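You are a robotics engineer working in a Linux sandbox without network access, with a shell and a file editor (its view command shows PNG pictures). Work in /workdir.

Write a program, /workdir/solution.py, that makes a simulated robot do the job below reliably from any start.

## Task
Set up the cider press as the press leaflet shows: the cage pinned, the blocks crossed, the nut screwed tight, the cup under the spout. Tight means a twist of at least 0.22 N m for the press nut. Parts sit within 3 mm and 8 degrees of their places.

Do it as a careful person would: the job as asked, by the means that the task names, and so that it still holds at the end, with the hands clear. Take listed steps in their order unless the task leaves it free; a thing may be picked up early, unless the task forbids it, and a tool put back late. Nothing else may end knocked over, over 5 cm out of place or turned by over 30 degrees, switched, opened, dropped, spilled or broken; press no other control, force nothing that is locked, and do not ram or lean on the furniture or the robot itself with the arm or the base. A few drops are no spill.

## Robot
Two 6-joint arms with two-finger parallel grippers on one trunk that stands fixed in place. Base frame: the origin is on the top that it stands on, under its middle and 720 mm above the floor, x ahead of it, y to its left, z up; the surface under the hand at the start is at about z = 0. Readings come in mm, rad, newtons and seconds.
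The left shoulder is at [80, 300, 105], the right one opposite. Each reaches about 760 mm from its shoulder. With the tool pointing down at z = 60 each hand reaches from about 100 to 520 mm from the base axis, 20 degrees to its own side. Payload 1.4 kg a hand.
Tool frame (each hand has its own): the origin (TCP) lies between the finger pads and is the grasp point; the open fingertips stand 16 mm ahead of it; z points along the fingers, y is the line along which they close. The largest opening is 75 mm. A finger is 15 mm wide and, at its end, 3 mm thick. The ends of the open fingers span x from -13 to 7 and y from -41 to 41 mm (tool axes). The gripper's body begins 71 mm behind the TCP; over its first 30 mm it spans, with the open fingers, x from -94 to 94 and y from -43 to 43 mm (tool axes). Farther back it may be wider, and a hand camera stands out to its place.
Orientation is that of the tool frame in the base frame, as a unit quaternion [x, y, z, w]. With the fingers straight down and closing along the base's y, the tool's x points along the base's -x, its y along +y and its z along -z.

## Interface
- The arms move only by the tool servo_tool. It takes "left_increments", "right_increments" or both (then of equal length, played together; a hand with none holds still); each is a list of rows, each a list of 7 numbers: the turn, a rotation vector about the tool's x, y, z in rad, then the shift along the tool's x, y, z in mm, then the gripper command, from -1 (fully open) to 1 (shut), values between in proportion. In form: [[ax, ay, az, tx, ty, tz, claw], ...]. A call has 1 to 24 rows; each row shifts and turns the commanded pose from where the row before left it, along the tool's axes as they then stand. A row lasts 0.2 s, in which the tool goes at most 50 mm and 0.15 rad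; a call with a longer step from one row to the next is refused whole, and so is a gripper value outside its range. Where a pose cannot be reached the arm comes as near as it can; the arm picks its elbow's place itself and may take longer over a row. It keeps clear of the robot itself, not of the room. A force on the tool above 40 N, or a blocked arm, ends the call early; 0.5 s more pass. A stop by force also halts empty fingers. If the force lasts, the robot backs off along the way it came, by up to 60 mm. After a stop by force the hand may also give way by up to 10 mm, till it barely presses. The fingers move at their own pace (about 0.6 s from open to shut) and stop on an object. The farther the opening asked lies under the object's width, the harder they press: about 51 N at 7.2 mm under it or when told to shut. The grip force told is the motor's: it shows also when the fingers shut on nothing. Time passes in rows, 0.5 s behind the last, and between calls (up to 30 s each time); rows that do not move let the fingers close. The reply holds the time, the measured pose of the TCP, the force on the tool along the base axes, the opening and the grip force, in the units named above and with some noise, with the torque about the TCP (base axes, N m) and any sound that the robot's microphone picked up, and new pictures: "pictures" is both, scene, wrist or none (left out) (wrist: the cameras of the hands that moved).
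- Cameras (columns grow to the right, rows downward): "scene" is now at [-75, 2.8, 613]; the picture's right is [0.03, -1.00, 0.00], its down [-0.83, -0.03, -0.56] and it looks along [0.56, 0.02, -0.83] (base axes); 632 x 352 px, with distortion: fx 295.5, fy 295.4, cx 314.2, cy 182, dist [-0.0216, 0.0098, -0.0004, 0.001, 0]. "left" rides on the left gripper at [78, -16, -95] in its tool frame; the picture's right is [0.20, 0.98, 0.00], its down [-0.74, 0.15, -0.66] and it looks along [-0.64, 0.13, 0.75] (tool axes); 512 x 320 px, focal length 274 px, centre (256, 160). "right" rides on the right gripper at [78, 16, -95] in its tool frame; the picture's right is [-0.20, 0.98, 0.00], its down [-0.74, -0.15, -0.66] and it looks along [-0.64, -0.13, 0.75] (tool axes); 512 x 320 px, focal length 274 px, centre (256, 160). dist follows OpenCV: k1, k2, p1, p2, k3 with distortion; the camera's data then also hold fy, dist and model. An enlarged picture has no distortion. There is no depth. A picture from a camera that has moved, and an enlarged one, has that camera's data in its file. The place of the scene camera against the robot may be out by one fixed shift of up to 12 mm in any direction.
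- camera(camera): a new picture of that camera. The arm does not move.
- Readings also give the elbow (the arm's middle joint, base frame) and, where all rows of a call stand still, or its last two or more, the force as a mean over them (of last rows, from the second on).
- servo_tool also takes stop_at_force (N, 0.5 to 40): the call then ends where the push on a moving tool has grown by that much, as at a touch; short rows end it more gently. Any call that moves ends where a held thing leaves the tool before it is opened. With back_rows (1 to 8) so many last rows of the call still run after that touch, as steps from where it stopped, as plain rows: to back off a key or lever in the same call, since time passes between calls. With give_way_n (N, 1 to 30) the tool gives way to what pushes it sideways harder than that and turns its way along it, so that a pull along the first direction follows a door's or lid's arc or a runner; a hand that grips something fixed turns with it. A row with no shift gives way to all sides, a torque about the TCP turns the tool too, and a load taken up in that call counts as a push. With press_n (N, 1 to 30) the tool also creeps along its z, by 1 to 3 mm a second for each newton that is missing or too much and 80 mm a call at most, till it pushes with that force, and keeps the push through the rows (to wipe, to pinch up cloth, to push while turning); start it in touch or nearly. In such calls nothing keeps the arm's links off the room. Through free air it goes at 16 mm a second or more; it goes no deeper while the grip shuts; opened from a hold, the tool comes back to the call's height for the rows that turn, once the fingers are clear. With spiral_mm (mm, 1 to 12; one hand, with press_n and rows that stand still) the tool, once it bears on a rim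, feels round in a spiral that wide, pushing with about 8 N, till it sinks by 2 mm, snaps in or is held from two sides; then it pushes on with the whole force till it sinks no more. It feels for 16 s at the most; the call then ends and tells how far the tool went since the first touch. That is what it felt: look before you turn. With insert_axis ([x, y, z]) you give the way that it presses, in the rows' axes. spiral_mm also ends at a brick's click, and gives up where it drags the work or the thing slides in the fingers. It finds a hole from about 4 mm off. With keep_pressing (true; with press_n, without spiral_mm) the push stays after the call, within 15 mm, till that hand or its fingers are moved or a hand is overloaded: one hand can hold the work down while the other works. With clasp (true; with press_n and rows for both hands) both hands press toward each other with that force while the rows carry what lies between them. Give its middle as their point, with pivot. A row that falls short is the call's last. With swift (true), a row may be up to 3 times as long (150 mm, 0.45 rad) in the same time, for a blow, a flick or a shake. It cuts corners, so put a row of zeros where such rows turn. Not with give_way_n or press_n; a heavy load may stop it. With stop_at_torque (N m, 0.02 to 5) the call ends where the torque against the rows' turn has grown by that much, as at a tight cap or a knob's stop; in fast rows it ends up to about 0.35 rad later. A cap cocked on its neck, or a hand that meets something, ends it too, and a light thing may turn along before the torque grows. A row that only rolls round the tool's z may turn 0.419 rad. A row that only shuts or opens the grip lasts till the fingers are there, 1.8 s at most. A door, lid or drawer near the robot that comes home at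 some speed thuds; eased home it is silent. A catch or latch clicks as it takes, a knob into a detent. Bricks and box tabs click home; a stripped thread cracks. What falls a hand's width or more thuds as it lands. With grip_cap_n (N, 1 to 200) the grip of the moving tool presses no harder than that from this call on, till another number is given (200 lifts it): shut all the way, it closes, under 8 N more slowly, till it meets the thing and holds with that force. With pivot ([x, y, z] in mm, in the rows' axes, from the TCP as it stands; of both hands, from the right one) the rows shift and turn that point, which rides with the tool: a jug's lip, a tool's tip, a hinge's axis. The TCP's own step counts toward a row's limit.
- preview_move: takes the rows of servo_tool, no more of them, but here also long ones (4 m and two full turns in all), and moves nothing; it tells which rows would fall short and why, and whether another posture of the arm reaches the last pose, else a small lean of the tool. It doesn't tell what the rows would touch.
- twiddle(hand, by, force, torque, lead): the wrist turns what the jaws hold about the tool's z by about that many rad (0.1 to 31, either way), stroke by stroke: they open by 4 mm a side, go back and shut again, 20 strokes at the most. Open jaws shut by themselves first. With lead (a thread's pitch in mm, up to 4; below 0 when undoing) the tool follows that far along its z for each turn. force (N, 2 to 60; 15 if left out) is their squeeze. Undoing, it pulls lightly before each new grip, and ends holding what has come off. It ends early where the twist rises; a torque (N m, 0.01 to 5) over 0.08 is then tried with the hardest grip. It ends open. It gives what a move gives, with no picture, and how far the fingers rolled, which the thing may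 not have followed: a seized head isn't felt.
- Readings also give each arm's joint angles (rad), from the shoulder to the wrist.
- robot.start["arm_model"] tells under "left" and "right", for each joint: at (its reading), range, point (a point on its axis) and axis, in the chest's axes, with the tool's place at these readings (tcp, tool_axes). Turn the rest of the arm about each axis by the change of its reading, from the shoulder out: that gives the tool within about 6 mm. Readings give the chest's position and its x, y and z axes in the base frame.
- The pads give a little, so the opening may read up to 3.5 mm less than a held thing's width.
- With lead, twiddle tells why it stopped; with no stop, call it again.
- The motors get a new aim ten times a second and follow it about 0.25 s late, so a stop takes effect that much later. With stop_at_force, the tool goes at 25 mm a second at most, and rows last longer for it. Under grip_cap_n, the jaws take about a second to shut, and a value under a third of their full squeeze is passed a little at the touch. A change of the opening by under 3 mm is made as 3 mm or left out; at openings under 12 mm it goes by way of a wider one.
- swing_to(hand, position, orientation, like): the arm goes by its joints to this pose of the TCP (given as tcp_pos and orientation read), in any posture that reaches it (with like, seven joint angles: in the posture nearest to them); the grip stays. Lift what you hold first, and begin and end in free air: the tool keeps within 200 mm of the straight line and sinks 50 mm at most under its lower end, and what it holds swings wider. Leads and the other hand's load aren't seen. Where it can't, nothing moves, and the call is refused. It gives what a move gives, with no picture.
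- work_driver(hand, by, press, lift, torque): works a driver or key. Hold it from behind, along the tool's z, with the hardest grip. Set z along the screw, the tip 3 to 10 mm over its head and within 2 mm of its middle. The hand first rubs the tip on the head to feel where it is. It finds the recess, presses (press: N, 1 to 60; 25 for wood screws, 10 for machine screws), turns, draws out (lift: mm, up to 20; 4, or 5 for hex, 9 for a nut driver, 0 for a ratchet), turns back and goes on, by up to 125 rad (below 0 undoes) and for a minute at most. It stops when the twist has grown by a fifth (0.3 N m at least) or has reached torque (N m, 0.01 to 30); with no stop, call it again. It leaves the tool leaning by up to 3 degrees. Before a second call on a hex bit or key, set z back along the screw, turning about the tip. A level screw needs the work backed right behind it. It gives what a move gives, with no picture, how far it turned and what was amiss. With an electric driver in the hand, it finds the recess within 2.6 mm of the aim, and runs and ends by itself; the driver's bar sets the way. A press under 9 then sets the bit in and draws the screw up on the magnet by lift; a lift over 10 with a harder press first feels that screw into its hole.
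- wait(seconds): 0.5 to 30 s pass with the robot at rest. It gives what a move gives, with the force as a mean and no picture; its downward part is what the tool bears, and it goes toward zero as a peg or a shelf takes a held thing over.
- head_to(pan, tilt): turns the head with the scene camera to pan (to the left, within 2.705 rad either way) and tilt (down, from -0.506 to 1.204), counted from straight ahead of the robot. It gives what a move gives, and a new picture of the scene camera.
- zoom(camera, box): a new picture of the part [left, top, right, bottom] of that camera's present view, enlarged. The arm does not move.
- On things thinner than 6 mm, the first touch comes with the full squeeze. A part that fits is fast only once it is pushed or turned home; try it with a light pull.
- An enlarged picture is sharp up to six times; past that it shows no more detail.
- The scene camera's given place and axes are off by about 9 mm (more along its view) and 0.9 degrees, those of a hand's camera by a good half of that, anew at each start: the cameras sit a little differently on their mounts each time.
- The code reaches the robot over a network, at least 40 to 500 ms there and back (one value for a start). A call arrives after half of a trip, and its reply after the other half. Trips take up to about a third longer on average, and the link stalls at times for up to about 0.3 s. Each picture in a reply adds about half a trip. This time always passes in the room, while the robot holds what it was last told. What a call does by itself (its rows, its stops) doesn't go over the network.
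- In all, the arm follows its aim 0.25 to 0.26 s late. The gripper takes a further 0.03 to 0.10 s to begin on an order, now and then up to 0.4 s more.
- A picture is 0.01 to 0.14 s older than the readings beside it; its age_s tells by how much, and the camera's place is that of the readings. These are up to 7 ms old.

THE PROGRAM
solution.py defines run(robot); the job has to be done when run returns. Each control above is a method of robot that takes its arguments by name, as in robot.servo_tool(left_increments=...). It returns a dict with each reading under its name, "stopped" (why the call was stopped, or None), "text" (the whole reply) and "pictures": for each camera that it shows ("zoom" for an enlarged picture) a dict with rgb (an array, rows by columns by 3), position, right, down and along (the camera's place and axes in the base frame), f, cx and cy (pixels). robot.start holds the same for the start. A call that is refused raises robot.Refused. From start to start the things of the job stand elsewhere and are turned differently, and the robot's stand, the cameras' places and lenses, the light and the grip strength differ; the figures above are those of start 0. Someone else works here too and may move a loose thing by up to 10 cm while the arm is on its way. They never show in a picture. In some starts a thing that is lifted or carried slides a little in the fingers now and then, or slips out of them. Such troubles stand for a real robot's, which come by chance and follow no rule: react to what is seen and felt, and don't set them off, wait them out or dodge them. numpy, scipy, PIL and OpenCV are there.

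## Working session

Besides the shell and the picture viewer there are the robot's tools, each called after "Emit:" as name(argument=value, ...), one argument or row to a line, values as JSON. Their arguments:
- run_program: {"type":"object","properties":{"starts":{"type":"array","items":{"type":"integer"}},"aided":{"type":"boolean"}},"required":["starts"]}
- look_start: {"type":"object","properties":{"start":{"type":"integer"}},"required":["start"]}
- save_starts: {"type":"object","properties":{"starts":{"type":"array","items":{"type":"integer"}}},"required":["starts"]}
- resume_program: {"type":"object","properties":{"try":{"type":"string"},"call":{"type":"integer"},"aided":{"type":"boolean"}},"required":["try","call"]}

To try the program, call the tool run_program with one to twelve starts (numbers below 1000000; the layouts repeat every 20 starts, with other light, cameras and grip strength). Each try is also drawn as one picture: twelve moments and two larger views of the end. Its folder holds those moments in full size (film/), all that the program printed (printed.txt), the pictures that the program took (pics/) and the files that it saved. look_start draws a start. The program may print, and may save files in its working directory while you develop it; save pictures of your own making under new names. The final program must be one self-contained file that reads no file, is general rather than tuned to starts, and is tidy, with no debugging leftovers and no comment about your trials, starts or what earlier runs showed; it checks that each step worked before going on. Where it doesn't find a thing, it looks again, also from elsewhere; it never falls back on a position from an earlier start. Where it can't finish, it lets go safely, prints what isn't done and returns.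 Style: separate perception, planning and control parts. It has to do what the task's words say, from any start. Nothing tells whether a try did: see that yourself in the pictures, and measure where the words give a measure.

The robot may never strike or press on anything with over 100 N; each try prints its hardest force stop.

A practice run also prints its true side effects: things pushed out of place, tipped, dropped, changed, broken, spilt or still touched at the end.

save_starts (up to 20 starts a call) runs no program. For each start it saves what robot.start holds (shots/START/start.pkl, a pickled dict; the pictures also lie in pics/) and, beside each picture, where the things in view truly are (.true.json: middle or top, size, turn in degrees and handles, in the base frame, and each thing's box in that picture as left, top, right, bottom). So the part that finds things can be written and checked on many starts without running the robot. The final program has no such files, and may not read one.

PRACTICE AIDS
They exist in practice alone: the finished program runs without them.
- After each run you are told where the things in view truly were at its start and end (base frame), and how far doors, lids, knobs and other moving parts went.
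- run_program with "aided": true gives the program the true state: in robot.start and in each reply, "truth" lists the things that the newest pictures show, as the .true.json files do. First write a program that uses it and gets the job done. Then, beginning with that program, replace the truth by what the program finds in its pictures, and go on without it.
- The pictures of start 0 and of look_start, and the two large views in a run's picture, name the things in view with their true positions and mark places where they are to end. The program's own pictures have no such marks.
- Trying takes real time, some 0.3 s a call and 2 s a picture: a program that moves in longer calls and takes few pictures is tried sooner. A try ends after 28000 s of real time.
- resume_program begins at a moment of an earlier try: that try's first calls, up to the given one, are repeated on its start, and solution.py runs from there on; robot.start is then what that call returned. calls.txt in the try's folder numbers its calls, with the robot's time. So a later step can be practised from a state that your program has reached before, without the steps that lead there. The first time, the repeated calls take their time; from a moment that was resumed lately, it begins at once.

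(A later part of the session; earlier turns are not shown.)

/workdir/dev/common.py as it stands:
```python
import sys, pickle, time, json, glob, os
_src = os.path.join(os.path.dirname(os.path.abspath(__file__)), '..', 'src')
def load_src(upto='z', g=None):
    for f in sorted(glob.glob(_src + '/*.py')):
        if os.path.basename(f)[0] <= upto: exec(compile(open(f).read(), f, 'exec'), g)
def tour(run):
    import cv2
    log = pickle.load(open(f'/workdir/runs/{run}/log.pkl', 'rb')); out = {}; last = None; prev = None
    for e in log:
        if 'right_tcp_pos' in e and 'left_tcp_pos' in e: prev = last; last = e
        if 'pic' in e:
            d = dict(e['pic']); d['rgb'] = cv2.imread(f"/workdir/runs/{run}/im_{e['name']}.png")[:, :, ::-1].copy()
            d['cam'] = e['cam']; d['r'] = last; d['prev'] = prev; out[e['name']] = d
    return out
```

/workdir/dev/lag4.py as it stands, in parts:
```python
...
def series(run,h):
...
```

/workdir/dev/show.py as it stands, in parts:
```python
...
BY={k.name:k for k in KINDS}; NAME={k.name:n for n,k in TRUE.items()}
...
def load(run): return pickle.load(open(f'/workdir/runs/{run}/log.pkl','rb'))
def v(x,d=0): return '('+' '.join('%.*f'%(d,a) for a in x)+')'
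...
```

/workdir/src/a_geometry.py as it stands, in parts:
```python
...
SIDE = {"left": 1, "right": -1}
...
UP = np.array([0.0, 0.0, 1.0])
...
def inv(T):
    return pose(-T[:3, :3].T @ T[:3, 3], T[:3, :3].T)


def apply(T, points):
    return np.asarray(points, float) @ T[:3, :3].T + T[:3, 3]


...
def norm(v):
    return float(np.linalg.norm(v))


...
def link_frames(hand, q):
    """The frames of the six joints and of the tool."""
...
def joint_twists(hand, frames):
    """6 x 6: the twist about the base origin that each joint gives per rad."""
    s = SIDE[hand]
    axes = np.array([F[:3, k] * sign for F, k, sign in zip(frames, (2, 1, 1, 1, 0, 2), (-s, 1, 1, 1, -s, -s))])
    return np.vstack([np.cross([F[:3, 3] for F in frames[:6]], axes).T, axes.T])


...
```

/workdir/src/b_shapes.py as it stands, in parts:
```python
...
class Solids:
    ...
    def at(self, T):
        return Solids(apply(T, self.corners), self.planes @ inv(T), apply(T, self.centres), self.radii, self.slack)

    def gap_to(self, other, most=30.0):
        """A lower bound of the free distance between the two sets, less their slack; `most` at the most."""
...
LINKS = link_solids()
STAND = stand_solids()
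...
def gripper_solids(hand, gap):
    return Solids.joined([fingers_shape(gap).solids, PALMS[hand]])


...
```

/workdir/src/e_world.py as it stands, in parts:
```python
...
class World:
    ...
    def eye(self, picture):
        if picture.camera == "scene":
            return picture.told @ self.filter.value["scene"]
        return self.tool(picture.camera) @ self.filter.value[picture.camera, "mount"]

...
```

```bash
cd /workdir; cat src/j_job.py dev/rec.py dev/exp9.py dev/show.py
```

```text
# ======================================================================================
# The job
# ======================================================================================

MOST_TRIES, MOST_TROUBLES, MOST_NUT_MOVES = 7, 16, 24


class Job:
    def __init__(self, robot):
        self.world = World(robot.start)
        self.watcher, self.planner, self.arms = Watcher(robot, self.world), Planner(self.world), Arms(robot, self.world)
        self.skills = Skills(self.world, self.watcher, self.planner, self.arms)
        self.steps, self.tight = leaflet_steps(), False

    # ---- finding things

    def begin(self):
        """Finds the things with the head; then each hand's camera looks at them, which ties the arms to the head."""
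        world, watcher = self.world, self.watcher
        self.skills.unfold()
        watcher.aim_head()
        watcher.survey()
        for hand in SIDE:
            own = [world.centre(t) for t in world.of_kind(*PARTS) if (world.centre(t)[1] > 0) == (hand == "left")]
            views = [(np.median(own, axis=0), 370)] if own else []
            for point, distance in views + [(world.centre(press), 330) for press in world.of_kind(PRESS)]:
                picture = self.skills.look_from(hand, point, distance)
                if picture:
                    watcher.calibrate(picture)
                    watcher.observe(picture, most=10)

    def look_for(self, kind):
        """Looks for things of a kind: with the head, then with the hands wherever the head does not see."""
        watcher, tried = self.watcher, []
        self.skills.park()
        watcher.survey()
        for press in self.world.of_kind(PRESS) if kind in watcher.missing() else ():
            watcher.search_fall(self.world.centre(press))
        while kind in watcher.missing() and len(tried) < 12:
            spots = np.array([p for p in watcher.unseen if all(norm(p - other) > 90 for other in tried)])
            if not len(spots):
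                return
            point = spots[(np.linalg.norm(spots[:, None] - spots, axis=-1) < 110).sum(1).argmax()]
            tried.append(point)
            picture = self.skills.look_from("left" if point[1] > 0 else "right", point)
            if picture:
                watcher.observe(picture)
                watcher.search(picture, (point[:2] - 150, point[:2] + 150))

    def look_again(self, kind):
        """Looks for the things of a kind, and at each loose one from near by."""
        self.look_for(kind)
        for thing in self.loose(kind):
            centre = self.world.centre(thing)
            if picture := self.skills.look_from("left" if centre[1] > 0 else "right", centre, 280):
                self.watcher.observe(picture, [thing])

    def review(self):
        """With the arms out of the way, looks closely at the press and at all that is in place."""
        self.skills.park()
        things = [self.press()] + [thing for thing in map(self.occupant, self.steps) if thing]
        self.watcher.zoom_on(apply(self.world.pose(self.press()), [-30, 0, 110]), 130, things)

    # ---- what is where

    def press(self):
        if not self.world.of_kind(PRESS):
            raise Trouble("the press is not found")
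        return self.world.of_kind(PRESS)[0]

    def goal(self, step):
        """A part's place. The second half and the pins go by the eyes that are there."""
        world, T = self.world, self.world.pose(self.press()) @ step.place
        if step.kind is HIGH_HALF and (low := self.occupant(self.steps[0])):
            return pose([*world.pose(low)[:2, 3], T[2, 3]], rz(heading(world.pose(low)) + np.pi))
        if step.kind is PIN and all(halves := [self.occupant(s) for s in self.steps[:2]]):
            eyes = [apply(world.pose(half), [side * step.place[0, 3], 0, 56]) for half, side in zip(halves, (1, -1))]
            return pose([*(0.35 * eyes[0] + 0.65 * eyes[1])[:2], T[2, 3]], T[:3, :3])
        return T

    def occupant(self, step):
        """The thing that is at a step's place, well or badly; None if there is none."""
        goal = self.world.pose(self.press()) @ step.place
        for thing in self.world.of_kind(step.kind):
            sideways, upward, angle = step.misfit(self.world.pose(thing), goal)
            if not (thing.lost or thing.hand) and sideways < 16 and -14 < upward < 32 and angle < 0.6:
                return thing

    def loose(self, kind):
        placed = [self.occupant(step) for step in self.steps if step.kind is kind]
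        return [thing for thing in self.world.of_kind(kind) if not thing.lost and thing not in placed]

    def in_place(self, step):
        """Tells whether a step is done. A part that has just been put down is held to closer limits than the task's."""
        thing = self.occupant(step)
        if not thing or step.kind is NUT:
            return bool(thing) and self.tight
        sideways, upward, angle = step.misfit(self.world.pose(thing), self.goal(step))
        share = 1.0 if step.passed else min(0.45 + 0.15 * step.tries, 0.95)
        step.passed = sideways < 3 * share and abs(upward) < 3 and angle < 0.135 * share
        return step.passed

    def locked(self, step):
        """The pins hold the cage, and the nut holds the stack."""
        holders = [s for s in self.steps if s.kind is (PIN if step.kind in HALVES else NUT if step.kind in STACKED else None)]
        return bool(holders) and all(map(self.occupant, holders))

    def next_step(self):
        return next((step for step in self.steps if not self.in_place(step) and not self.locked(step)), None)

    def way(self, step):
        return step.way @ self.goal(step)[:3, :3].T

    def landmarks(self, step):
        halves = [self.occupant(s) for s in self.steps[:2] if step.kind in HALVES + (PIN, LID) and s is not step]
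        return [self.press(), *filter(None, halves)]

    def site(self, step, thing, way=None, turned=None):
        return Site(self.planner, thing, lambda: self.goal(step), self.way(step) if way is None else way, RELEASE_ROOM,
                    turned or step.spins, self.landmarks(step))

    # ---- doing a step

    def plan(self, step):
        """The best way to bring a part to a step's place. One that lies on the press comes first."""
        world, planner, there = self.world, self.planner, self.occupant(step)
        picks = [planner.pick_site(there, self.way(step))] if there else map(planner.pick_site, self.loose(step.kind))
        plans = filter(None, (planner.transfer(pick, self.site(step, pick.thing)) for pick in picks))
        axis = world.pose(self.press())[:2, 3]
        return min(plans, key=lambda plan: plan.cost - 10 * (norm(world.centre(plan.thing)[:2] - axis) < 105), default=None)

    def pull_near(self, kind):
        for thing in self.loose(kind) if kind in (PLATE, WASHER) else ():
            if how := self.planner.drag(thing):
                self.skills.drag(thing, *how)

    def dare_more(self, _):
        self.planner.least_room = SCANT_ROOM

    def make_room(self):
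        """Parts that lie so near the press that it would bar the hand once it is built up are moved away first."""
        world, planner, press = self.world, self.planner, self.world.pose(self.press())
        for kind, step in {step.kind: step for step in self.steps[2:]}.items():
            ahead = [s.kind.shape.solids.at(press @ s.place) for s in self.steps[:self.steps.index(step)]]
            for thing in self.loose(kind):
                if norm((world.centre(thing) - press[:3, 3])[:2]) < 290 and not planner.taking(planner.pick_site(thing, ahead=ahead), 3.5):
                    if plan := planner.transfer(planner.pick_site(thing), self.site(step, thing), ahead):
                        self.skills.take(plan)
                        self.skills.put(planner.spot_site(thing, plan.spot, RELEASE_ROOM), surely=False)

    def bring(self, step):
        """Takes a part, anew from a spot on the table if no one grip will do, and puts it in its place."""
        skills = self.skills
        for _ in range(3):
            self.planner.least_room = USUAL_ROOM
            plan = self.plan(step)
            for remedy in (self.look_again, self.pull_near, self.dare_more):
                if not plan:
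                    remedy(step.kind)
                    plan = self.plan(step)
            if not plan:
                raise Trouble(f"no {step.kind.name} is found within reach")
            skills.take(plan)
            if plan.spot is None:
                return skills.put(self.site(step, plan.thing))
            skills.put(self.planner.spot_site(plan.thing, plan.spot, RELEASE_ROOM), surely=False)
        raise Trouble(f"no grip on the {step.kind.name} suits its place")

    def take_up(self, thing, way):
        plan = self.planner.taking(self.planner.pick_site(thing, way))
        if not plan:
            raise Trouble(f"the fingers cannot get at the {thing.kind.name}")
        self.skills.take(plan)

    def adjust(self, step, thing):
        """Lifts a part a little and puts it right."""
        self.take_up(thing, [3 * UP])
        return self.skills.put(self.site(step, thing, [3 * UP], [step.nearest_spin(self.world.pose(thing), self.goal(step))]))

    def screw(self, step, nut):
        """Runs the nut down till about a turn is left, and does the rest in a grip, which does not push the press."""
        def turns_left():
            return ((inv(self.world.pose(self.press())) @ self.world.pose(nut))[2, 3] - NUT_SEAT) / PITCH

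        if nut.misses:
            self.skills.park()
            self.watcher.find_turn(nut, self.watcher.scene_picture(self.world.centre(nut), 65))
        for _ in range(MOST_NUT_MOVES):
            if turns_left() > 1.9:
                self.skills.stir(nut, 2 * np.pi * min(turns_left() - 1.1, 3.0), self.landmarks(step))
            elif self.skills.stroke(nut):
                self.tight = True
                return
        raise Trouble("the nut does not seat")

    def do(self, step):
        thing = self.occupant(step)
        sideways, upward, angle = step.misfit(self.world.pose(thing), self.goal(step)) if thing else (np.inf,) * 3
        if step.kind is NUT and thing and (thing.threaded or (sideways < 3 and upward < 3 and angle < 0.12)):
            return self.screw(step, thing)
        for other in reversed(self.steps):
            if other.lies_on(step) and (cover := self.occupant(other)):
                self.take_up(cover, self.way(other))
                self.skills.set_down(cover)
        near = sideways < 8 and abs(upward) < 3 and step.kind not in (PIN, NUT)
        if not (self.adjust(step, thing) if near else self.bring(step)):
            raise Trouble(f"{step.name} does not show in its place")

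    def recover(self):
        """Gets the hands free and clear, and looks at everything anew."""
        world, skills, watcher = self.world, self.skills, self.watcher
        for hand in SIDE:
            skills.withdraw(hand)
            if self.arms.load[hand]:
                skills.set_down(self.arms.load[hand])
        skills.park()
        world.jolt(1.0, 0.02)
        for thing in [thing for thing in world.things if thing.fallen]:
            world.things.remove(thing)
            watcher.fallen.add(thing.kind)
            watcher.search_fall(world.centre(thing))
        watcher.survey()

    def advance(self):
        """Does the first step that is not done. Tells whether there is more to do."""
        if not self.world.of_kind(PRESS):
            self.look_for(PRESS)
        step = self.next_step()
        if not step or step.kind is NUT:
            self.review()
            step = self.next_step()
        if not step or step.tries == MOST_TRIES:
            return False
        if step is self.steps[0]:
            self.make_room()
        step.tries += 1
        self.do(step)
        return True

    def leave(self):
        """Lets go of whatever is still held, as low as the hand gets, and takes the hands clear."""
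        for hand in SIDE:
            if self.arms.load[hand]:
                thing = self.arms.load[hand]
                drop = apply(self.world.pose(thing), thing.shape.hull)[:, 2].min()
                self.arms.glide(hand, [shifted(self.world.tool(hand), -drop * UP)], SLOW, stop_at_force=8)
                self.arms.release(hand, self.arms.width[hand] + PICK_ROOM)
                self.skills.withdraw(hand)
        self.skills.park()

    def report(self):
        found = self.world.of_kind(PRESS)
        left = [step.name for step in self.steps if not (found and self.in_place(step))]
        print("Not done: " + ", ".join(left) + "." if left else "The press is set up.")

    def run(self):
        action, troubles = self.begin, 0
        while action and troubles < MOST_TROUBLES:
            try:
                action = None if action() is False else self.advance
            except Trouble as trouble:
                print(f"Trouble: {trouble}.")
                action, troubles = self.recover, troubles + 1
        try:
            self.leave()
        except Trouble as trouble:
            print(f"Trouble: {trouble}.")
        self.report()


def run(robot):
    Job(robot).run()
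# ---- practice add-on: watchdog + recorder
import signal, pickle, time, traceback
LOG = []; EVENTS = []; STATE = {'calls': 0, 'job': None, 'depth': 0}
class Recorder:
    def __init__(self, robot):
        self.robot, self.start, self.Refused = robot, robot.start, robot.Refused
        LOG.append(('start', {}, self.strip(robot.start)))
    def strip(self, r):
        e = {k: v for k, v in r.items() if k not in ('pictures', 'text')}
        e['pictures'] = {c: {k: v for k, v in p.items() if k != 'rgb'} for c, p in r.get('pictures', {}).items()}
        if r.get('stopped') or any(w in r.get('text', '') for w in ('sound', 'heard', 'microphone')): e['text'] = r.get('text')
        return e
    def __getattr__(self, name):
        def call(**kw):
            STATE['calls'] += 1
            try: r = getattr(self.robot, name)(**kw)
            except self.Refused as e:
                LOG.append((name, kw, {'refused': str(e)})); raise
            LOG.append((name, kw, self.strip(r))); return r
        return call
def snapshot():
    w = STATE['job'].world
    return [(t.kind.name, w.pose(t), t.hand, t.lost, t.fitted, t.threaded, t.fallen) for t in w.things]
def note(tag, **data):
    EVENTS.append(dict(tag=tag, call=STATE['calls'], **data))
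def label_of(a):
    out = []
    for x in a:
        x = getattr(x, 'thing', x)
        out.append(x if isinstance(x, str) else str(getattr(x, 'name', None) or getattr(getattr(x, 'kind', None), 'name', '')))
    return ' '.join(filter(None, out))
def traced(cls, name):
    inner = getattr(cls, name)
    def outer(self, *a, **k):
        t = time.process_time(); label = label_of(a)
        if a and isinstance(a[0], Transfer): label += ' %s %.1f%s' % (a[0].hand, a[0].cost, ' via' * (a[0].spot is not None))
        note('>' + name, label=label)
        try: return inner(self, *a, **k)
        except Trouble as e: note('!' + name, label=str(e)); raise
        finally: note('<' + name, label=label, cpu=time.process_time() - t)
    setattr(cls, name, outer)
def pack(x):
    w = STATE['job'].world
    if isinstance(x, Thing): return {'thing': w.things.index(x) if x in w.things else None}
    if isinstance(x, Picture): return {'picture': x.camera}
    return type(x)(map(pack, x)) if isinstance(x, (list, tuple)) else x
def logged(cls, name):
    inner = getattr(cls, name)
    def outer(self, *a, **k):
        top = not STATE['depth'] and STATE['job']
        if top: e = dict(tag='op', op=name, args=pack(a), kw=k, before=snapshot(), fallen=[x.name for x in STATE['job'].watcher.fallen])
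        STATE['depth'] += 1
        try: r = inner(self, *a, **k)
        finally: STATE['depth'] -= 1
        if top:
            w = STATE['job'].world
            EVENTS.append(dict(e, call=STATE['calls'], after=snapshot(), result=pack(r), tools={h: w.tool(h) for h in SIDE},
                               eye=next((w.eye(x) for x in a if isinstance(x, Picture)), w.eye(Picture(self.scene, 'scene')) if name == 'survey' else None)))
        return r
    setattr(cls, name, outer)
def recorded(robot, main, limit=12000):
    def boom(*a): raise RuntimeError('watchdog')
    signal.signal(signal.SIGALRM, boom); signal.alarm(limit)
    for name in ('begin', 'do', 'recover', 'look_for', 'look_again', 'screw', 'adjust', 'review', 'make_room', 'leave'): traced(Job, name)
    for name in ('take', 'lower', 'let_go', 'drag', 'stir', 'stroke', 'set_down', 'withdraw'): traced(Skills, name)
    for name in ('observe', 'calibrate', 'survey', 'search', 'find_turn'): logged(Watcher, name)
    for name in ('turn_frame', 'attach', 'detach', 'jolt', 'loosen'): logged(World, name)
    try:
        STATE['job'] = job = Job(Recorder(robot)); main(job)
    except Exception: print(traceback.format_exc()[-700:])
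    signal.alarm(0)
    pickle.dump((LOG, EVENTS), open('log.pkl', 'wb'))
def start_id(robot):
    return {295.5: 0, 276.4: 1, 238.8: 2, 282.9: 3, 229.6: 4, 272.0: 5, 234.1: 6, 251.2: 7, 238.6: 8, 248.5: 9, 271.7: 10, 229.5: 11, 240.0: 12, 230.0: 13, 253.5: 14, 244.6: 15, 296.8: 16, 221.0: 17, 282.1: 18, 275.8: 19}.get(round(robot.start['pictures']['scene']['f'], 1), -1)
def run(robot):
    recorded(robot, lambda job: job.run())
MOST_TROUBLES = 7
def nut_test(job, sid):
    global TIGHT_TWIST, SEATED_TWIST
    S = job.steps; job.begin()
    for _ in range(5):
        try:
            if not job.tight: job.do(S[12])
        except Trouble as trouble:
            print(trouble); job.recover()
    nut = job.world.of_kind(NUT)[0]; world, arms, skills = job.world, job.arms, job.skills
    note('>extra')
    hand, grip, spin, angle = job.planner.stroke(nut)
    world.turn_frame(nut, spin); skills.reach_for(hand, nut, grip, hover=False); arms.shut(hand, nut, grip)
    def turn(by, pace, **options):
        axis, T = pose(world.pose(nut)[:3, 3]), world.tool(hand)
        arc = [axis @ pose(R=rz(-a)) @ inv(axis) @ T for a in np.linspace(0, by, round(8 * abs(by)) + 2)]
        return arms.glide(hand, arc[1:], pace, **options)
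    if sid == 0:
        for n in range(22):
            turn(0.04, SLOW)
            if arms.twist(hand) > 2.5: break
    else:
        for n in range(6): turn(0.03, SLOW)
        for n in range(14): turn(-0.03, SLOW)
        for n in range(14): turn(0.03, SLOW)
    job.watcher.hand_picture(hand); job.watcher.scene_picture(world.centre(nut), 130)
    arms.move_fingers(hand, grip.opening(PICK_ROOM)); arms.glide(hand, [shifted(world.tool(hand), 28 * UP)], 9)
    skills.park(); job.watcher.table_picture()
def run(robot):
    sid = start_id(robot)
    recorded(robot, (lambda job: nut_test(job, sid)) if sid in (0, 4) else (lambda job: job.run()), 7000)
"""show.py RUN [from to]: lists the calls and events of a recorded try"""
import sys; sys.path.insert(0,'/workdir/dev')
from common import *
load_src('z', globals())
from dims import KINDS as TK
np.set_printoptions(precision=1, suppress=True, linewidth=170)
TRUE={'low-eyed cage half':LOW_HALF,'high-eyed cage half':HIGH_HALF,'locking pin':PIN,'half-moon lid':LID,'pressing block':BLOCK,'thrust plate':PLATE,'thrust washer':WASHER,'tasting cup':CUP,'press nut':NUT,'cider press':PRESS}
CENTRE={k.name:np.array(TK[n][1],float) for n,k in TRUE.items() if n in TK}
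CENTRE.update({'press':np.array([-12.0,0,104.5]),'nut':np.array([0,0,13.]),'cup':np.array([0,0,19.]),'pin':np.array([0,0,35.]),'washer':np.array([0,0,5.]),'plate':np.array([0,0,6.]),'block':np.array([0,0,11.])})
BY={k.name:k for k in KINDS}; NAME={k.name:n for n,k in TRUE.items()}
def true_of(truth,kind,c):
    ts=[t for t in truth if t['name']==NAME.get(kind)]
    return min(ts,key=lambda t:norm(np.array(t['centre'])-c),default=None)
def load(run): return pickle.load(open(f'/workdir/runs/{run}/log.pkl','rb'))
def v(x,d=0): return '('+' '.join('%.*f'%(d,a) for a in x)+')'
def line(i,c):
    name,kw,r=c; s='%3d'%i+(' '+name[:6] if name!='servo_tool' else '')
    for h in SIDE:
        if h+'_increments' in kw and 'refused' not in r:
            R=np.array(kw[h+'_increments']); s+=' t%.0f %s n%d d%.1f %s F%s g%.1f'%(r['clock'],h[0],len(R),norm(R[:,3:6].sum(0)),v(r[h+'_tcp_pos'],1),v(r[h+'_ft_force']),r[h+'_finger_gap'])
            if os.environ.get('TQ'): s+=' M%s a%.3f'%(v(r[h+'_wrist_torque'],2),heading(read_pose(r,h)))
    s+=''.join(' %s=%s'%(k[:9],x) for k,x in kw.items() if 'incr' not in k and k not in('box','camera'))
    if r.get('stopped'): s+=' STOP '+r['stopped'][:90]
    if 'refused' in r: s+=' REFUSED '+r['refused']
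    if r.get('text'): s+=' '.join(l for l in r['text'].split('\n') if 'sound' in l or 'heard' in l)[:100]
    return s
def seen(e,r):
    out=[]
    if e['op']=='observe' and len(e['args'])>1 and len(e['args'][1])<8:
        for f in e['args'][1]:
            if f['thing'] is None: continue
            n,T,h,lost=e['after'][f['thing']][:4]; c=apply(T,CENTRE[n]); tr=true_of(r.get('truth',[]),n,c)
            out.append('%s%s%s%s %s'%(n[:4],'*'*bool(h),'' if f in e['result'] else '?','L'*bool(lost),v(c-tr['centre'],1)+(' t%.0f/%d'%(np.degrees(tilt(T)),tr['tilt']) if tr['tilt'] or tilt(T)>0.03 else '') if tr else '@'+v(c)))
    return ' '.join(out)
if __name__=='__main__':
    LOG,EV=load(sys.argv[1]); a,b=(int(x) for x in sys.argv[2:4]) if len(sys.argv)>3 else (0,-1)
    for i,c in enumerate(LOG):
        es=[e for e in EV if e['call']==i]
        if a<=i<=b: print(line(i,c),' '.join(seen(e,c[2]) for e in es if e['tag']=='op'))
        for e in es:
            if (e['tag'][0]=='!' and not any(o['tag'][0]=='!' for o in es[:es.index(e)]) or e['tag'][0]=='>' and (b>0 or e['tag'] not in('>let_go','>withdraw'))) and (b<0 or a<=i<=b):
                print(('\n' if e['tag']=='>do' and b<0 else ' ')+'%d%s'%(i,e['tag']),e.get('label','').replace('the ','') if e['tag']!='>lower' else '',end='' if b<0 else '\n')
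    print()
```

```bash
cd /workdir; cat dev/common.py dev/fake.py dev/perc.py dev/look.py dev/lag4.py dev/replay.py; ls runs | tr '\n' ' '
```

```text
import sys, pickle, time, json, glob, os
_src = os.path.join(os.path.dirname(os.path.abspath(__file__)), '..', 'src')
def load_src(upto='z', g=None):
    for f in sorted(glob.glob(_src + '/*.py')):
        if os.path.basename(f)[0] <= upto: exec(compile(open(f).read(), f, 'exec'), g)
def tour(run):
    import cv2
    log = pickle.load(open(f'/workdir/runs/{run}/log.pkl', 'rb')); out = {}; last = None; prev = None
    for e in log:
        if 'right_tcp_pos' in e and 'left_tcp_pos' in e: prev = last; last = e
        if 'pic' in e:
            d = dict(e['pic']); d['rgb'] = cv2.imread(f"/workdir/runs/{run}/im_{e['name']}.png")[:, :, ::-1].copy()
            d['cam'] = e['cam']; d['r'] = last; d['prev'] = prev; out[e['name']] = d
    return out
"""fake.py starts..: runs the job on a kinematic stand-in, where the estimate is the truth"""
import sys; sys.path.insert(0,'/workdir/dev')
from common import *
load_src('z', globals())
np.set_printoptions(precision=2, suppress=True, linewidth=170)
BY={k.name:k for k in KINDS}
class Refused(Exception): pass
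class Fake:
    Refused=Refused
    def __init__(s,sid):
        s.start=pickle.load(open(f'/workdir/shots/{sid}/start.pkl','rb')); s.T={h:read_pose(s.start,h) for h in SIDE}; s.gap={h:75. for h in SIDE}; s.clock=0; s.width=0; s.calls=0; s.pics=0; s.torque=lambda:0
    def servo_tool(s,left_increments=None,right_increments=None,**kw):
        for h,rows in (('left',left_increments),('right',right_increments)):
            if not rows: continue
            assert 1<=len(rows)<=24,len(rows)
            for r in rows:
                assert norm(r[:3])<=0.15 and norm(r[3:6])<=50,r
                s.T[h]=moved(s.T[h],np.array(r[3:6]+r[:3])); q=inverse(h,s.T[h]); assert joint_room(q)>-0.01,(h,q)
                s.gap[h]=max(37.5*(1-r[6]),s.width if r[6]==1 else 0)
            s.clock+=0.2*len(rows)
        s.clock+=0.65; s.calls+=1; out={'stopped':None,'clock':s.clock}
        for h in SIDE: out.update({h+'_tcp_pos':s.T[h][:3,3],h+'_orientation':Rotation.from_matrix(s.T[h][:3,:3]).as_quat(),h+'_finger_gap':s.gap[h],h+'_joint angles':np.insert(inverse(h,s.T[h]),2,0),h+'_wrist_torque':[0,0,s.torque()],h+'_ft_force':[0,0,0]})
        return out
def seat(W,t):
    pts=apply(W.pose(t),t.shape.skin); W.filter.value[t]=shifted(W.pose(t),-UP*(pts[:,2]-W.ground(pts).clip(max=17 if t.kind is PLATE else 10)).min())
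def setup(sid,log=None):
    R=Fake(sid); J=Job(R); W=J.world; V=J.watcher; log=[] if log is None else log
    for n,T in pickle.load(open(f'/workdir/tmp/L{sid}.pkl','rb')): W.add(BY[n],T)
    for t in W.things:
        if t.kind in PARTS: seat(W,t)
    V.unseen=V.unseen[:0]
    def pic(*a): R.pics+=1; R.clock+=0.5; return True
    def observe(p,focus=(),most=0): W.filter.cov*=0.3; return list(focus)
    V.survey=V.search_fall=V.aim_head=V.hand_picture=V.scene_picture=V.table_picture=V.find_turn=pic; V.calibrate=lambda p:0; V.observe=observe
    g=J.arms.shut
    def shut(hand,thing,grip): R.width=grip.width; g(hand,thing,grip)
    J.arms.shut=shut; u=J.arms.set_gap
    def set_gap(hand,gap):
        if gap: R.width=0
        u(hand,gap)
    J.arms.set_gap=set_gap; tk=J.skills.take
    def take(p):
        if p.spot is not None or p.cost>2.5: log.append('%s:%s%.1f%s'%(p.thing.kind.name[:4],p.hand[0],p.cost,'' if p.spot is None else ' via'))
        tk(p)
    J.skills.take=take; st=J.planner.stroke; si=J.planner.stir
    def stroke(n): r=st(n); log.append('%s%.0f'%(r[0][0],np.degrees(r[3]))); return r
    def stir(n): r=si(n); log.append('stir %s%.2f'%(r[0][0],math.acos(-r[1][2,2]))); return r
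    J.planner.stroke,J.planner.stir=stroke,stir
    R.torque=lambda: 0.6*any(t.threaded and W.pose(t)[2,3]<W.pose(J.press())[2,3]+NUT_SEAT for t in W.things)
    return R,J
if __name__=='__main__':
    MOST_TROUBLES=3
    for sid in map(int,sys.argv[1:]):
        log=[]; R,J=setup(sid,log); t=time.process_time(); J.run(); print(sid,'clock %.0f calls %d pics %d cpu %.0f'%(R.clock,R.calls,R.pics,time.process_time()-t),' '.join(log),flush=True)
"""perc.py RUN from to [show calls..]: replays a try's perception with the present source and compares it with the truth.
   LOGGED=1: draws the logged estimate instead (fast)"""
from show import *
from replay import Replay
import cv2
def overlay(W,P,sc=2,things=None,eye=None,most=130):
    im=cv2.resize(P.rgb[:,:,::-1],None,fx=sc,fy=sc,interpolation=cv2.INTER_CUBIC); im=np.clip((im/255.)**0.6*280,0,255).astype('u1')
    if not most: return im
    th=things or [(t.shape,W.pose(t)) for t in W.things if not t.lost]; eye=W.eye(P) if eye is None else eye
    rb=Watcher.robot_blockers(type('o',(),{'world':W}),P) if W else []
    if W and P.camera!='scene': th.append((fingers_shape(W.gap[P.camera]),W.tool(P.camera)))
    for k,(sh,T) in enumerate(th):
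        own=isinstance(sh,Group)
        s=Samples(sh,T,P,eye,[(o.solids.at(X),-0.3) for o,X in th if X is not T]+([] if own else rb),most=most)
        for p in s.pixels: cv2.circle(im,tuple(np.round((p+0.5)*sc*4-2).astype(int)),4,(255,255,0) if own else (0,255,0),-1,cv2.LINE_AA,2)
    return im
def montage(ims,cols,out='/workdir/tmp/m.png'):
    H=max(i.shape[0] for i in ims);Wd=max(i.shape[1] for i in ims)
    ims=[cv2.copyMakeBorder(i,0,H-i.shape[0],0,Wd-i.shape[1],0) for i in ims]
    while len(ims)%cols: ims.append(np.zeros_like(ims[0]))
    if os.path.exists(out): os.remove(out)
    cv2.imwrite(out,np.vstack([np.hstack(ims[i:i+cols]) for i in range(0,len(ims),cols)]))
def replay(run,upto=10**9,each=None,before=None):
    R=Replay(run); OPS={}
    for e in R.EV:
        if 'op' in e: OPS.setdefault(e['call'],[]).append(e)
    W=World(R.start); V=Watcher(R,W); S=type('S',(),{})(); S.W,S.V,S.R,S.P=W,V,R,None
    def match(rec):
        n,T,h=rec[:3]; c=apply(T,BY[n].shape.centre); ts=[t for t in W.things if t.kind.name==n and t.hand==h]
        t=min(ts,key=lambda t:norm(W.centre(t)-c),default=None)
        return t if t and norm(W.centre(t)-c)<45 else None
    def unpack(x,M):
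        if isinstance(x,dict) and 'thing' in x: return None if x['thing'] is None else M[x['thing']]
        if isinstance(x,dict) and 'picture' in x: return S.P
        if isinstance(x,list): return [y for y in (unpack(y,M) for y in x) if y is not None]
        return tuple(unpack(y,M) for y in x) if isinstance(x,tuple) else x
    zooms=[]; V.table_picture=lambda: merged_picture(zooms[-7:]); last=[]
    for i,(n,kw,r) in enumerate(R.LOG):
        if i>upto: break
        if 'refused' in r: continue
        if i and 'clock' in r: W.take(r)
        S.i,S.reply=i,r
        if n in('camera','zoom','head_to'):
            c,d=list(R.reply(i)['pictures'].items())[0]
            if n=='head_to': V.scene=d
            elif n=='zoom': zooms=zooms[-7:]+[d]; S.P=Picture(d,'scene')
            else: S.P=Picture(d,c); W.take_picture(S.P)
        for o in OPS.get(i,[]):
            M=[match(rec) for rec in o['before']]
            if len(o['before'])<len(last):
                for rec in last:
                    if not any(b[0]==rec[0] and norm((b[1]-rec[1])[:3,3])<1 for b in o['before']) and match(rec) and match(rec) not in M: W.things.remove(match(rec))
            last=o['after']; V.fallen={BY[k] for k in o['fallen']}
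            for t,rec in zip(M,o['before']):
                if t: t.fitted,t.threaded=rec[4:6]
            args=unpack(o['args'],M); S.focus=args[1] if o['op']=='observe' and len(args)>1 else []
            if args and args[0] is None: print(i,'no thing for',o['op']); continue
            if o['op'] in('turn_frame','attach'):
                t=args[0]; T=o['before'][M.index(t)][1]
                W.turn_frame(t,min(turns(t.kind.folds or 360),key=lambda s:-np.trace(inv(W.pose(t)@s)@T)))
            if before: before(S,o)
            S.shown=getattr(V if hasattr(V,o['op']) else W,o['op'])(*args,**o['kw'])
            if each: each(S,o)
        if each and i not in OPS and n in('camera','zoom'): S.focus=[]; each(S,{'op':'picture'})
    return S
def errors(S,ts):
    out=[]
    for t in ts:
        if t.kind.name not in CENTRE: continue
        T=S.W.pose(t); c=apply(T,CENTRE[t.kind.name]); tr=true_of(S.reply.get('truth',[]),t.kind.name,c)
        if tr: out.append('%s%s%s%s %s t%.0f/%d'%(t.kind.name[:4],'*'*bool(t.hand),'' if t in S.shown else '?','L'*bool(t.lost),v(c-tr['centre'],1),np.degrees(tilt(T)),tr['tilt']))
    return ' | '.join(out)
if __name__=='__main__':
    run=sys.argv[1]; a,b=map(int,sys.argv[2:4]); show=list(map(int,sys.argv[4:])); ims=[]
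    def each(S,o):
        if a<=S.i and o['op']=='observe': print(S.i,S.P.camera[0],errors(S,S.focus or S.shown),'doubt %.1f %.1f'%tuple(S.W.doubt(h) for h in SIDE))
        if S.i in show and o['op'] in('observe','picture','survey','search'):
            ims.append(overlay(S.W,S.P,float(os.environ.get('SC',1.25)),most=int(os.environ.get('MOST',130)))); cv2.putText(ims[-1],str(S.i),(3,16),0,0.6,(0,255,255),2)
    replay(run,b,each)
    if ims: montage(ims,int(os.environ.get('COLS',2)))
"""look.py RUN calls..: montage of pictures with the LOGGED estimate drawn in (fast). SC, COLS, MOST env; a call 'sN' shows the survey ending at N"""
from perc import *
run=sys.argv[1]; R=Replay(run); ims=[]
for a in sys.argv[2:]:
    i=int(a.lstrip('s')); c,d=list(R.reply(i)['pictures'].items())[0]
    P=merged_picture([R.reply(k)['pictures']['zoom'] for k in range(i-6,i+1)]) if a[0]=='s' else Picture(d,'scene' if c=='zoom' else c)
    e=[e for e in R.EV if 'op' in e and e['call']<=i][-1]; eye=e.get('eye') if e['call']==i else None
    th=[(BY[r[0]].shape,r[1]) for r in e['after'] if not r[3] or os.environ.get('LOST')]
    sc=float(os.environ.get('SC',1.25))*(0.7 if a[0]=='s' else 1)
    im=overlay(None,P,sc,th,eye if eye is not None else P.told,int(os.environ.get('MOST',130)) if eye is not None else 0)
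    cv2.putText(im,a,(3,16),0,0.6,(0,255,255),2); ims.append(im)
montage(ims,int(os.environ.get('COLS',2)))
from show import *
def series(run,h):
    LOG,EV=load(run); cmd=read_pose(LOG[0][2],h); out=[]; W=World.__new__(World); mount=None
    for i,(n,kw,r) in enumerate(LOG):
        rows=kw.get(h+'_increments')
        if rows and 'refused' not in r:
            qs=[inverse(h,cmd)]
            for x in rows: cmd=moved(cmd,np.array(x[3:6]+x[:3])); qs.append(inverse(h,cmd))
            out.append(dict(i=i,cmd=cmd,qs=qs,read=read_pose(r,h),q=inverse(h,read_pose(r,h)),stop=r.get('stopped'),F=np.array(r[h+'_ft_force']),n=len(rows),t=r['clock']))
    return out
if __name__=='__main__':
    run,h=sys.argv[1:3]; a,b=map(int,sys.argv[3:5]); S=series(run,h)
    for p,e in zip(S,S[1:]):
        if a<=e['i']<=b: print(e['i'],'dcmd',v((e['qs'][-1]-e['qs'][0])*1000),'dq',v((e['q']-p['q'])*1000),'lag',v((e['qs'][-1]-e['q'])*1000),'mm',v((e['cmd']-e['read'])[:3,3],1),e['stop'] or '')
"""Replays a recorded try offline: Replay(run) is a robot that gives the recorded replies."""
import sys; sys.path.insert(0,'/workdir/dev')
from common import *
import cv2
class Ended(Exception): pass
def pic_files(run):
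    LOG,EV=pickle.load(open(f'/workdir/runs/{run}/log.pkl','rb')); files=sorted(glob.glob(f'/workdir/runs/{run}/pics/*.png'),key=lambda f:int(os.path.basename(f).split('_')[0])); out={}; k=0
    for i,(n,kw,r) in enumerate(LOG):
        P=r.get('pictures',{})
        for f in files[k:k+len(P)]:
            c=os.path.basename(f)[:-4].split('_')[1]; assert c in P,(i,f); out[i,c]=f
        k+=len(P)
    return LOG,EV,out
class Replay:
    class Refused(Exception): pass
    def __init__(s,run,upto=10**9):
        s.LOG,s.EV,s.files=pic_files(run); s.i=0; s.upto=upto; s.start=s.reply(0)
    def reply(s,i):
        r=dict(s.LOG[i][2]); r['pictures']={c:{**p,'rgb':cv2.imread(s.files[i,c])[:,:,::-1].copy()} for c,p in r.get('pictures',{}).items()}; r.setdefault('text',''); return r
    def __getattr__(s,name):
        def call(**kw):
            if s.i+1>=min(len(s.LOG),s.upto+1) or s.LOG[s.i+1][0]!=name: raise Ended((s.i,name))
            s.i+=1
            if 'refused' in s.LOG[s.i][2]: raise s.Refused(s.LOG[s.i][2]['refused'])
            return s.reply(s.i)
        return call
if __name__=='__main__':
    # replay.py RUN cols scale calls...: montage with the estimate (after that picture) drawn in
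    load_src('z',globals()); import numpy as np
    run=sys.argv[1]; R=Replay(run); cols=int(sys.argv[2]); sc=float(sys.argv[3]); BY={k.name:k for k in KINDS}; ims=[]
    W=World(R.start)
    for i in map(int,sys.argv[4:]):
        r=R.reply(i); c,d=list(r['pictures'].items())[0]; P=Picture(d,'scene' if c=='zoom' else c)
        e=[e for e in R.EV if e['call']==i and e['tag']=='<observe' and 'eye' in e]
        im=cv2.resize(P.rgb[:,:,::-1],None,fx=sc,fy=sc,interpolation=cv2.INTER_CUBIC); im=np.clip((im/255.)**0.7*270,0,255).astype('u1')
        if e:
            th=[(BY[n].shape,T) for n,T,h,l in e[0]['things'] if not l]
            for sh,T in th:
                s=Samples(sh,T,P,e[0]['eye'],[(o.solids.at(X),-0.3) for o,X in th if X is not T],most=250)
                for p in s.pixels: cv2.circle(im,tuple(np.round((p+0.5)*sc*4-2).astype(int)),3,(0,255,0),-1,cv2.LINE_AA,2)
        cv2.putText(im,str(i),(3,16),0,0.6,(0,255,255),2); ims.append(im)
    H=max(i.shape[0] for i in ims);Wd=max(i.shape[1] for i in ims)
    ims=[cv2.copyMakeBorder(i,0,H-i.shape[0],0,Wd-i.shape[1],0) for i in ims]
    while len(ims)%cols: ims.append(np.zeros_like(ims[0]))
    cv2.imwrite('/workdir/tmp/m.png',np.vstack([np.hstack(ims[i:i+cols]) for i in range(0,len(ims),cols)]))
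002_start1 003_start7 004_start7 005_start16 005_start2 005_start7 006_start1 006_start2 006_start3 006_start5 007_start0 007_start1 007_start10 007_start11 007_start12 007_start13 007_start14 007_start4 007_start6 007_start7 007_start8 007_start9 008_start10 008_start11 008_start13 008_start4 008_start6 008_start7 009_start0 009_start10 009_start11 009_start2 009_start4 009_start8 
```

```bash
cd /workdir; export OMP_NUM_THREADS=1 OPENBLAS_NUM_THREADS=1; cat > dev/sagfit.py <<'EOF'
from lag4 import *
rows=[]
for run in sys.argv[1:]:
    LOG,EV=load(run); ops=[e for e in EV if 'op' in e]
    for h in SIDE:
        S=series(run,h); sign=np.zeros(6)
        for p,e in zip(S,S[1:]):
            if e['q'] is None or e['qs'][-1] is None or p['q'] is None: continue
            o=[x for x in ops if x['call']<=e['i']-1]
            held=[r for r in (o[-1]['after'] if o else []) if r[2]==h]
            qs=np.array([q for q in e['qs'] if q is not None]); d=qs[-1]-qs[max(len(qs)-5,0)]
            lag=e['qs'][-1]-e['q']
            F=link_frames(h,e['q']); J=joint_twists(h,F)
            c=F[-1][:3,3]; name=''
            if held:
                name=held[0][0]; tool=o[-1]['tools'][h]; c=apply(F[-1]@inv(tool)@held[0][1],BY[name].shape.centre)
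            w=np.hstack([UP,np.cross(c,UP)])@J/1000
            rows.append(dict(run=run,h=h,i=e['i'],lag=lag,d=d,w=w,name=name,z=c[2],q=e['q'],move=norm((e['cmd']-p['cmd'])[:3,3])))
pickle.dump(rows,open('tmp/sag.pkl','wb'))
R=[r for r in rows if r['move']>15 and abs(r['lag']).max()<0.07]
names=sorted({r['name'] for r in R}); print(len(rows),len(R),names)
for j in range(6):
    A=[];b=[]
    for r in R:
        q=r['q']; A.append([1,np.tanh(r['d'][j]/0.01),r['w'][j]]+[r['w'][j]*(r['name']==n) for n in names[1:]]); b.append(r['lag'][j])
    A=np.array(A);b=np.array(b); w=np.ones(len(b))
    for _ in range(10):
        x=np.linalg.solve((A.T*w)@A+1e-7*np.eye(A.shape[1]),(A.T*w)@b); res=b-A@x; w=1/(1+(res/0.008)**2)
    print(j,v(x*1000,1),'mad %.1f'%(1000*np.median(abs(res))))
EOF
python3 dev/sagfit.py 009_start2 009_start8 009_start10 009_start11 009_start4 009_start0
```

```text
1653 626 ['', 'block', 'high-eyed half', 'lid', 'low-eyed half', 'nut', 'pin', 'plate', 'washer']
0 (0.4 2.7 0.0 0.0 0.0 0.0 0.0 0.0 0.0 0.0 0.0) mad 2.7
1 (-6.8 5.4 -15.2 5.2 16.2 7.0 16.3 18.0 5.8 42.6 22.9) mad 3.8
2 (3.4 4.4 7.3 -2.2 30.1 -2.8 30.7 38.0 -1.5 58.1 -49.5) mad 6.3
3 (-0.5 5.0 12.9 20.2 139.9 60.4 117.3 175.6 58.5 262.0 184.0) mad 5.1
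4 (-0.1 4.2 25.9 20.7 121.6 -2.1 113.2 14.1 -23.7 251.6 452.6) mad 3.5
5 (-0.3 4.5 -174.2 -138.5 294.9 5.9 274.7 -1749.5 31.4 971.7 100.1) mad 2.8
```

```bash
cd /workdir; export OMP_NUM_THREADS=1 OPENBLAS_NUM_THREADS=1; cat > dev/selfgap.py <<'EOF'
from lag4 import *
def gaps(h,q,gap):
    fr=link_frames(h,q); links=[l.at(F) for l,F in zip(LINKS,fr)]; g=gripper_solids(h,round(gap)).at(fr[-1])
    return [g.gap_to(links[0],200),g.gap_to(links[1],200),g.gap_to(links[2],200),links[3].gap_to(links[1],200),links[3].gap_to(links[0],200),links[4].gap_to(links[1],200),g.gap_to(STAND,200)]
if __name__=='__main__':
    run,h=sys.argv[1:3]; a,b=map(int,sys.argv[3:5]); S=series(run,h); LOG,EV=load(run)
    for p,e in zip(S,S[1:]):
        if a<=e['i']<=b:
            r=LOG[e['i']][2]
            print(e['i'],'n%d'%e['n'],'dt%.1f'%(e['t']-p['t']),'want',v((e['cmd']-p['cmd'])[:3,3],1),'got',v((e['read']-p['read'])[:3,3],1),'q',v(e['q'],2),'gaps',v(gaps(h,e['q'],r[h+'_finger_gap'])),'F',v(e['F']),e['stop'] or '')
EOF
python3 dev/selfgap.py 009_start10 right 190 225; python3 dev/selfgap.py 009_start8 left 615 632
```

```text
192 n14 dt4.4 want (207.3 -306.4 -103.1) got (207.1 -306.5 -102.3) q (-0.47 0.31 1.50 1.12 1.47 -0.43) gaps (163 116 37 161 200 173 189) F (3 -1 1) 
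194 n6 dt2.0 want (11.0 1.2 -41.7) got (11.0 -0.6 -37.3) q (-0.46 0.34 1.61 0.96 1.47 -0.43) gaps (171 132 35 169 200 183 176) F (0 -0 1) 
196 n2 dt1.2 want (0.1 2.6 -4.7) got (0.0 3.2 -6.6) q (-0.45 0.36 1.61 0.96 1.47 -0.43) gaps (172 131 34 169 200 183 175) F (-2 1 -1) 
197 n7 dt2.0 want (0.1 -0.5 -22.0) got (0.1 0.0 -20.8) q (-0.45 0.37 1.68 0.88 1.46 -0.43) gaps (172 137 34 172 200 186 170) F (-1 0 0) 
198 n1 dt0.9 want (0.0 0.0 0.0) got (-0.3 -0.4 -0.7) q (-0.45 0.38 1.68 0.88 1.47 -0.43) gaps (172 137 34 172 200 186 170) F (2 -2 1) 
199 n6 dt1.8 want (-0.0 0.0 30.0) got (0.1 0.8 23.1) q (-0.45 0.37 1.59 0.98 1.46 -0.43) gaps (173 130 35 168 200 182 176) F (-0 0 -2) 
201 n18 dt4.7 want (-38.7 310.8 129.0) got (-38.5 310.5 134.3) q (0.44 0.23 1.24 1.46 1.64 0.45) gaps (143 89 34 154 200 146 200) F (-3 -3 -2) 
204 n2 dt1.5 want (0.7 -0.2 -4.5) got (0.7 0.7 -4.7) q (0.44 0.24 1.24 1.45 1.64 0.45) gaps (146 89 35 154 200 146 200) F (0 0 0) 
205 n11 dt2.8 want (-31.8 -0.7 -22.6) got (-20.2 0.7 -15.4) q (0.48 0.10 1.48 1.31 1.67 0.49) gaps (125 104 40 158 200 163 200) F (2 1 5) 
208 n9 dt2.6 want (20.1 -0.8 14.4) got (5.6 -2.2 2.8) q (0.43 0.29 1.24 1.53 1.60 0.44) gaps (144 76 28 153 200 145 200) F (5 2 3) 
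211 n7 dt1.4 want (16.1 0.0 13.0) got (0.5 -1.1 -0.4) q (0.43 0.29 1.24 1.53 1.60 0.44) gaps (144 76 27 153 200 145 200) F (-1 0 -2) 
212 n5 dt1.0 want (16.1 1.0 12.8) got (0.7 -0.5 0.0) q (0.43 0.29 1.24 1.53 1.59 0.44) gaps (145 75 27 152 200 144 200) F (-2 -1 -2) 
215 n7 dt1.5 want (15.7 1.5 12.0) got (0.5 0.4 0.0) q (0.43 0.30 1.23 1.53 1.59 0.44) gaps (146 75 27 152 200 144 200) F (-0 -0 0) 
216 n4 dt1.0 want (15.5 1.2 11.8) got (0.5 -0.4 0.2) q (0.42 0.30 1.22 1.54 1.58 0.43) gaps (146 73 25 152 200 144 200) F (-1 -0 -0) 
217 n5 dt1.5 want (-4.9 -5.4 34.4) got (-6.0 -3.4 31.0) q (0.42 0.20 1.22 1.53 1.58 0.43) gaps (141 75 24 152 200 144 200) F (-0 1 -2) 
218 n17 dt4.1 want (40.8 -301.9 -156.7) got (59.6 -305.6 -138.1) q (-0.42 0.49 1.38 1.19 1.54 -0.41) gaps (188 113 40 152 200 166 191) F (0 -0 0) 
221 n4 dt1.8 want (-2.8 -0.8 -3.4) got (-2.7 0.4 -5.5) q (-0.42 0.51 1.38 1.20 1.54 -0.42) gaps (189 111 41 152 200 166 186) F (-8 4 -1) 
222 n1 dt0.8 want (0.8 -1.3 1.8) got (1.6 -1.4 2.0) q (-0.42 0.51 1.37 1.20 1.54 -0.42) gaps (190 111 41 152 200 165 188) F (-2 1 -1) 
225 n2 dt1.3 want (-1.7 0.3 -0.4) got (-0.9 -0.3 -0.7) q (-0.42 0.52 1.37 1.21 1.54 -0.42) gaps (191 110 41 153 200 165 187) F (-0 1 -1) 
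618 n20 dt647.3 want (-187.7 -156.2 -270.3) got (-186.4 -156.2 -268.3) q (0.58 -0.39 2.20 1.36 1.41 1.95) gaps (44 67 41 121 97 112 89) F (1 1 0) 
620 n13 dt4.7 want (-11.1 127.2 -72.5) got (-11.3 122.7 -70.1) q (0.41 -0.70 2.56 1.14 1.85 0.96) gaps (-6 20 29 60 35 49 24) F (0 -0 1) 
623 n4 dt2.4 want (2.8 5.0 -3.8) got (2.9 5.6 -5.5) q (0.39 -0.70 2.59 1.11 1.87 0.93) gaps (-6 25 28 57 28 45 26) F (0 -0 2) 
624 n6 dt1.4 want (-0.6 0.2 -18.3) got (-0.6 -0.5 -3.4) q (0.40 -0.71 2.60 1.10 1.87 0.94) gaps (-7 27 27 54 25 44 25) F (1 0 1) 
625 n15 dt1.4 want (-26.9 -45.0 -6.8) got (0.0 0.0 0.0) q (0.40 -0.71 2.60 1.10 1.87 0.94) gaps (-7 27 27 54 25 44 25) F (1 -1 0) 
626 n11 dt3.0 want (-14.0 -11.4 68.1) got (-13.0 -7.3 66.6) q (0.53 -0.71 2.34 1.41 1.90 1.06) gaps (3 26 38 91 93 79 39) F (0 1 -1) 
629 n11 dt5.6 want (26.4 1.4 -12.9) got (26.6 2.3 -12.2) q (0.30 -0.08 2.13 1.42 1.63 0.14) gaps (51 5 42 127 112 119 63) F (1 -1 2) 
631 n6 dt2.4 want (-9.0 9.5 -42.3) got (-10.0 5.0 -42.8) q (0.29 -0.06 2.29 1.24 1.63 0.12) gaps (19 -10 40 112 102 104 53) F (2 -1 2) 
```

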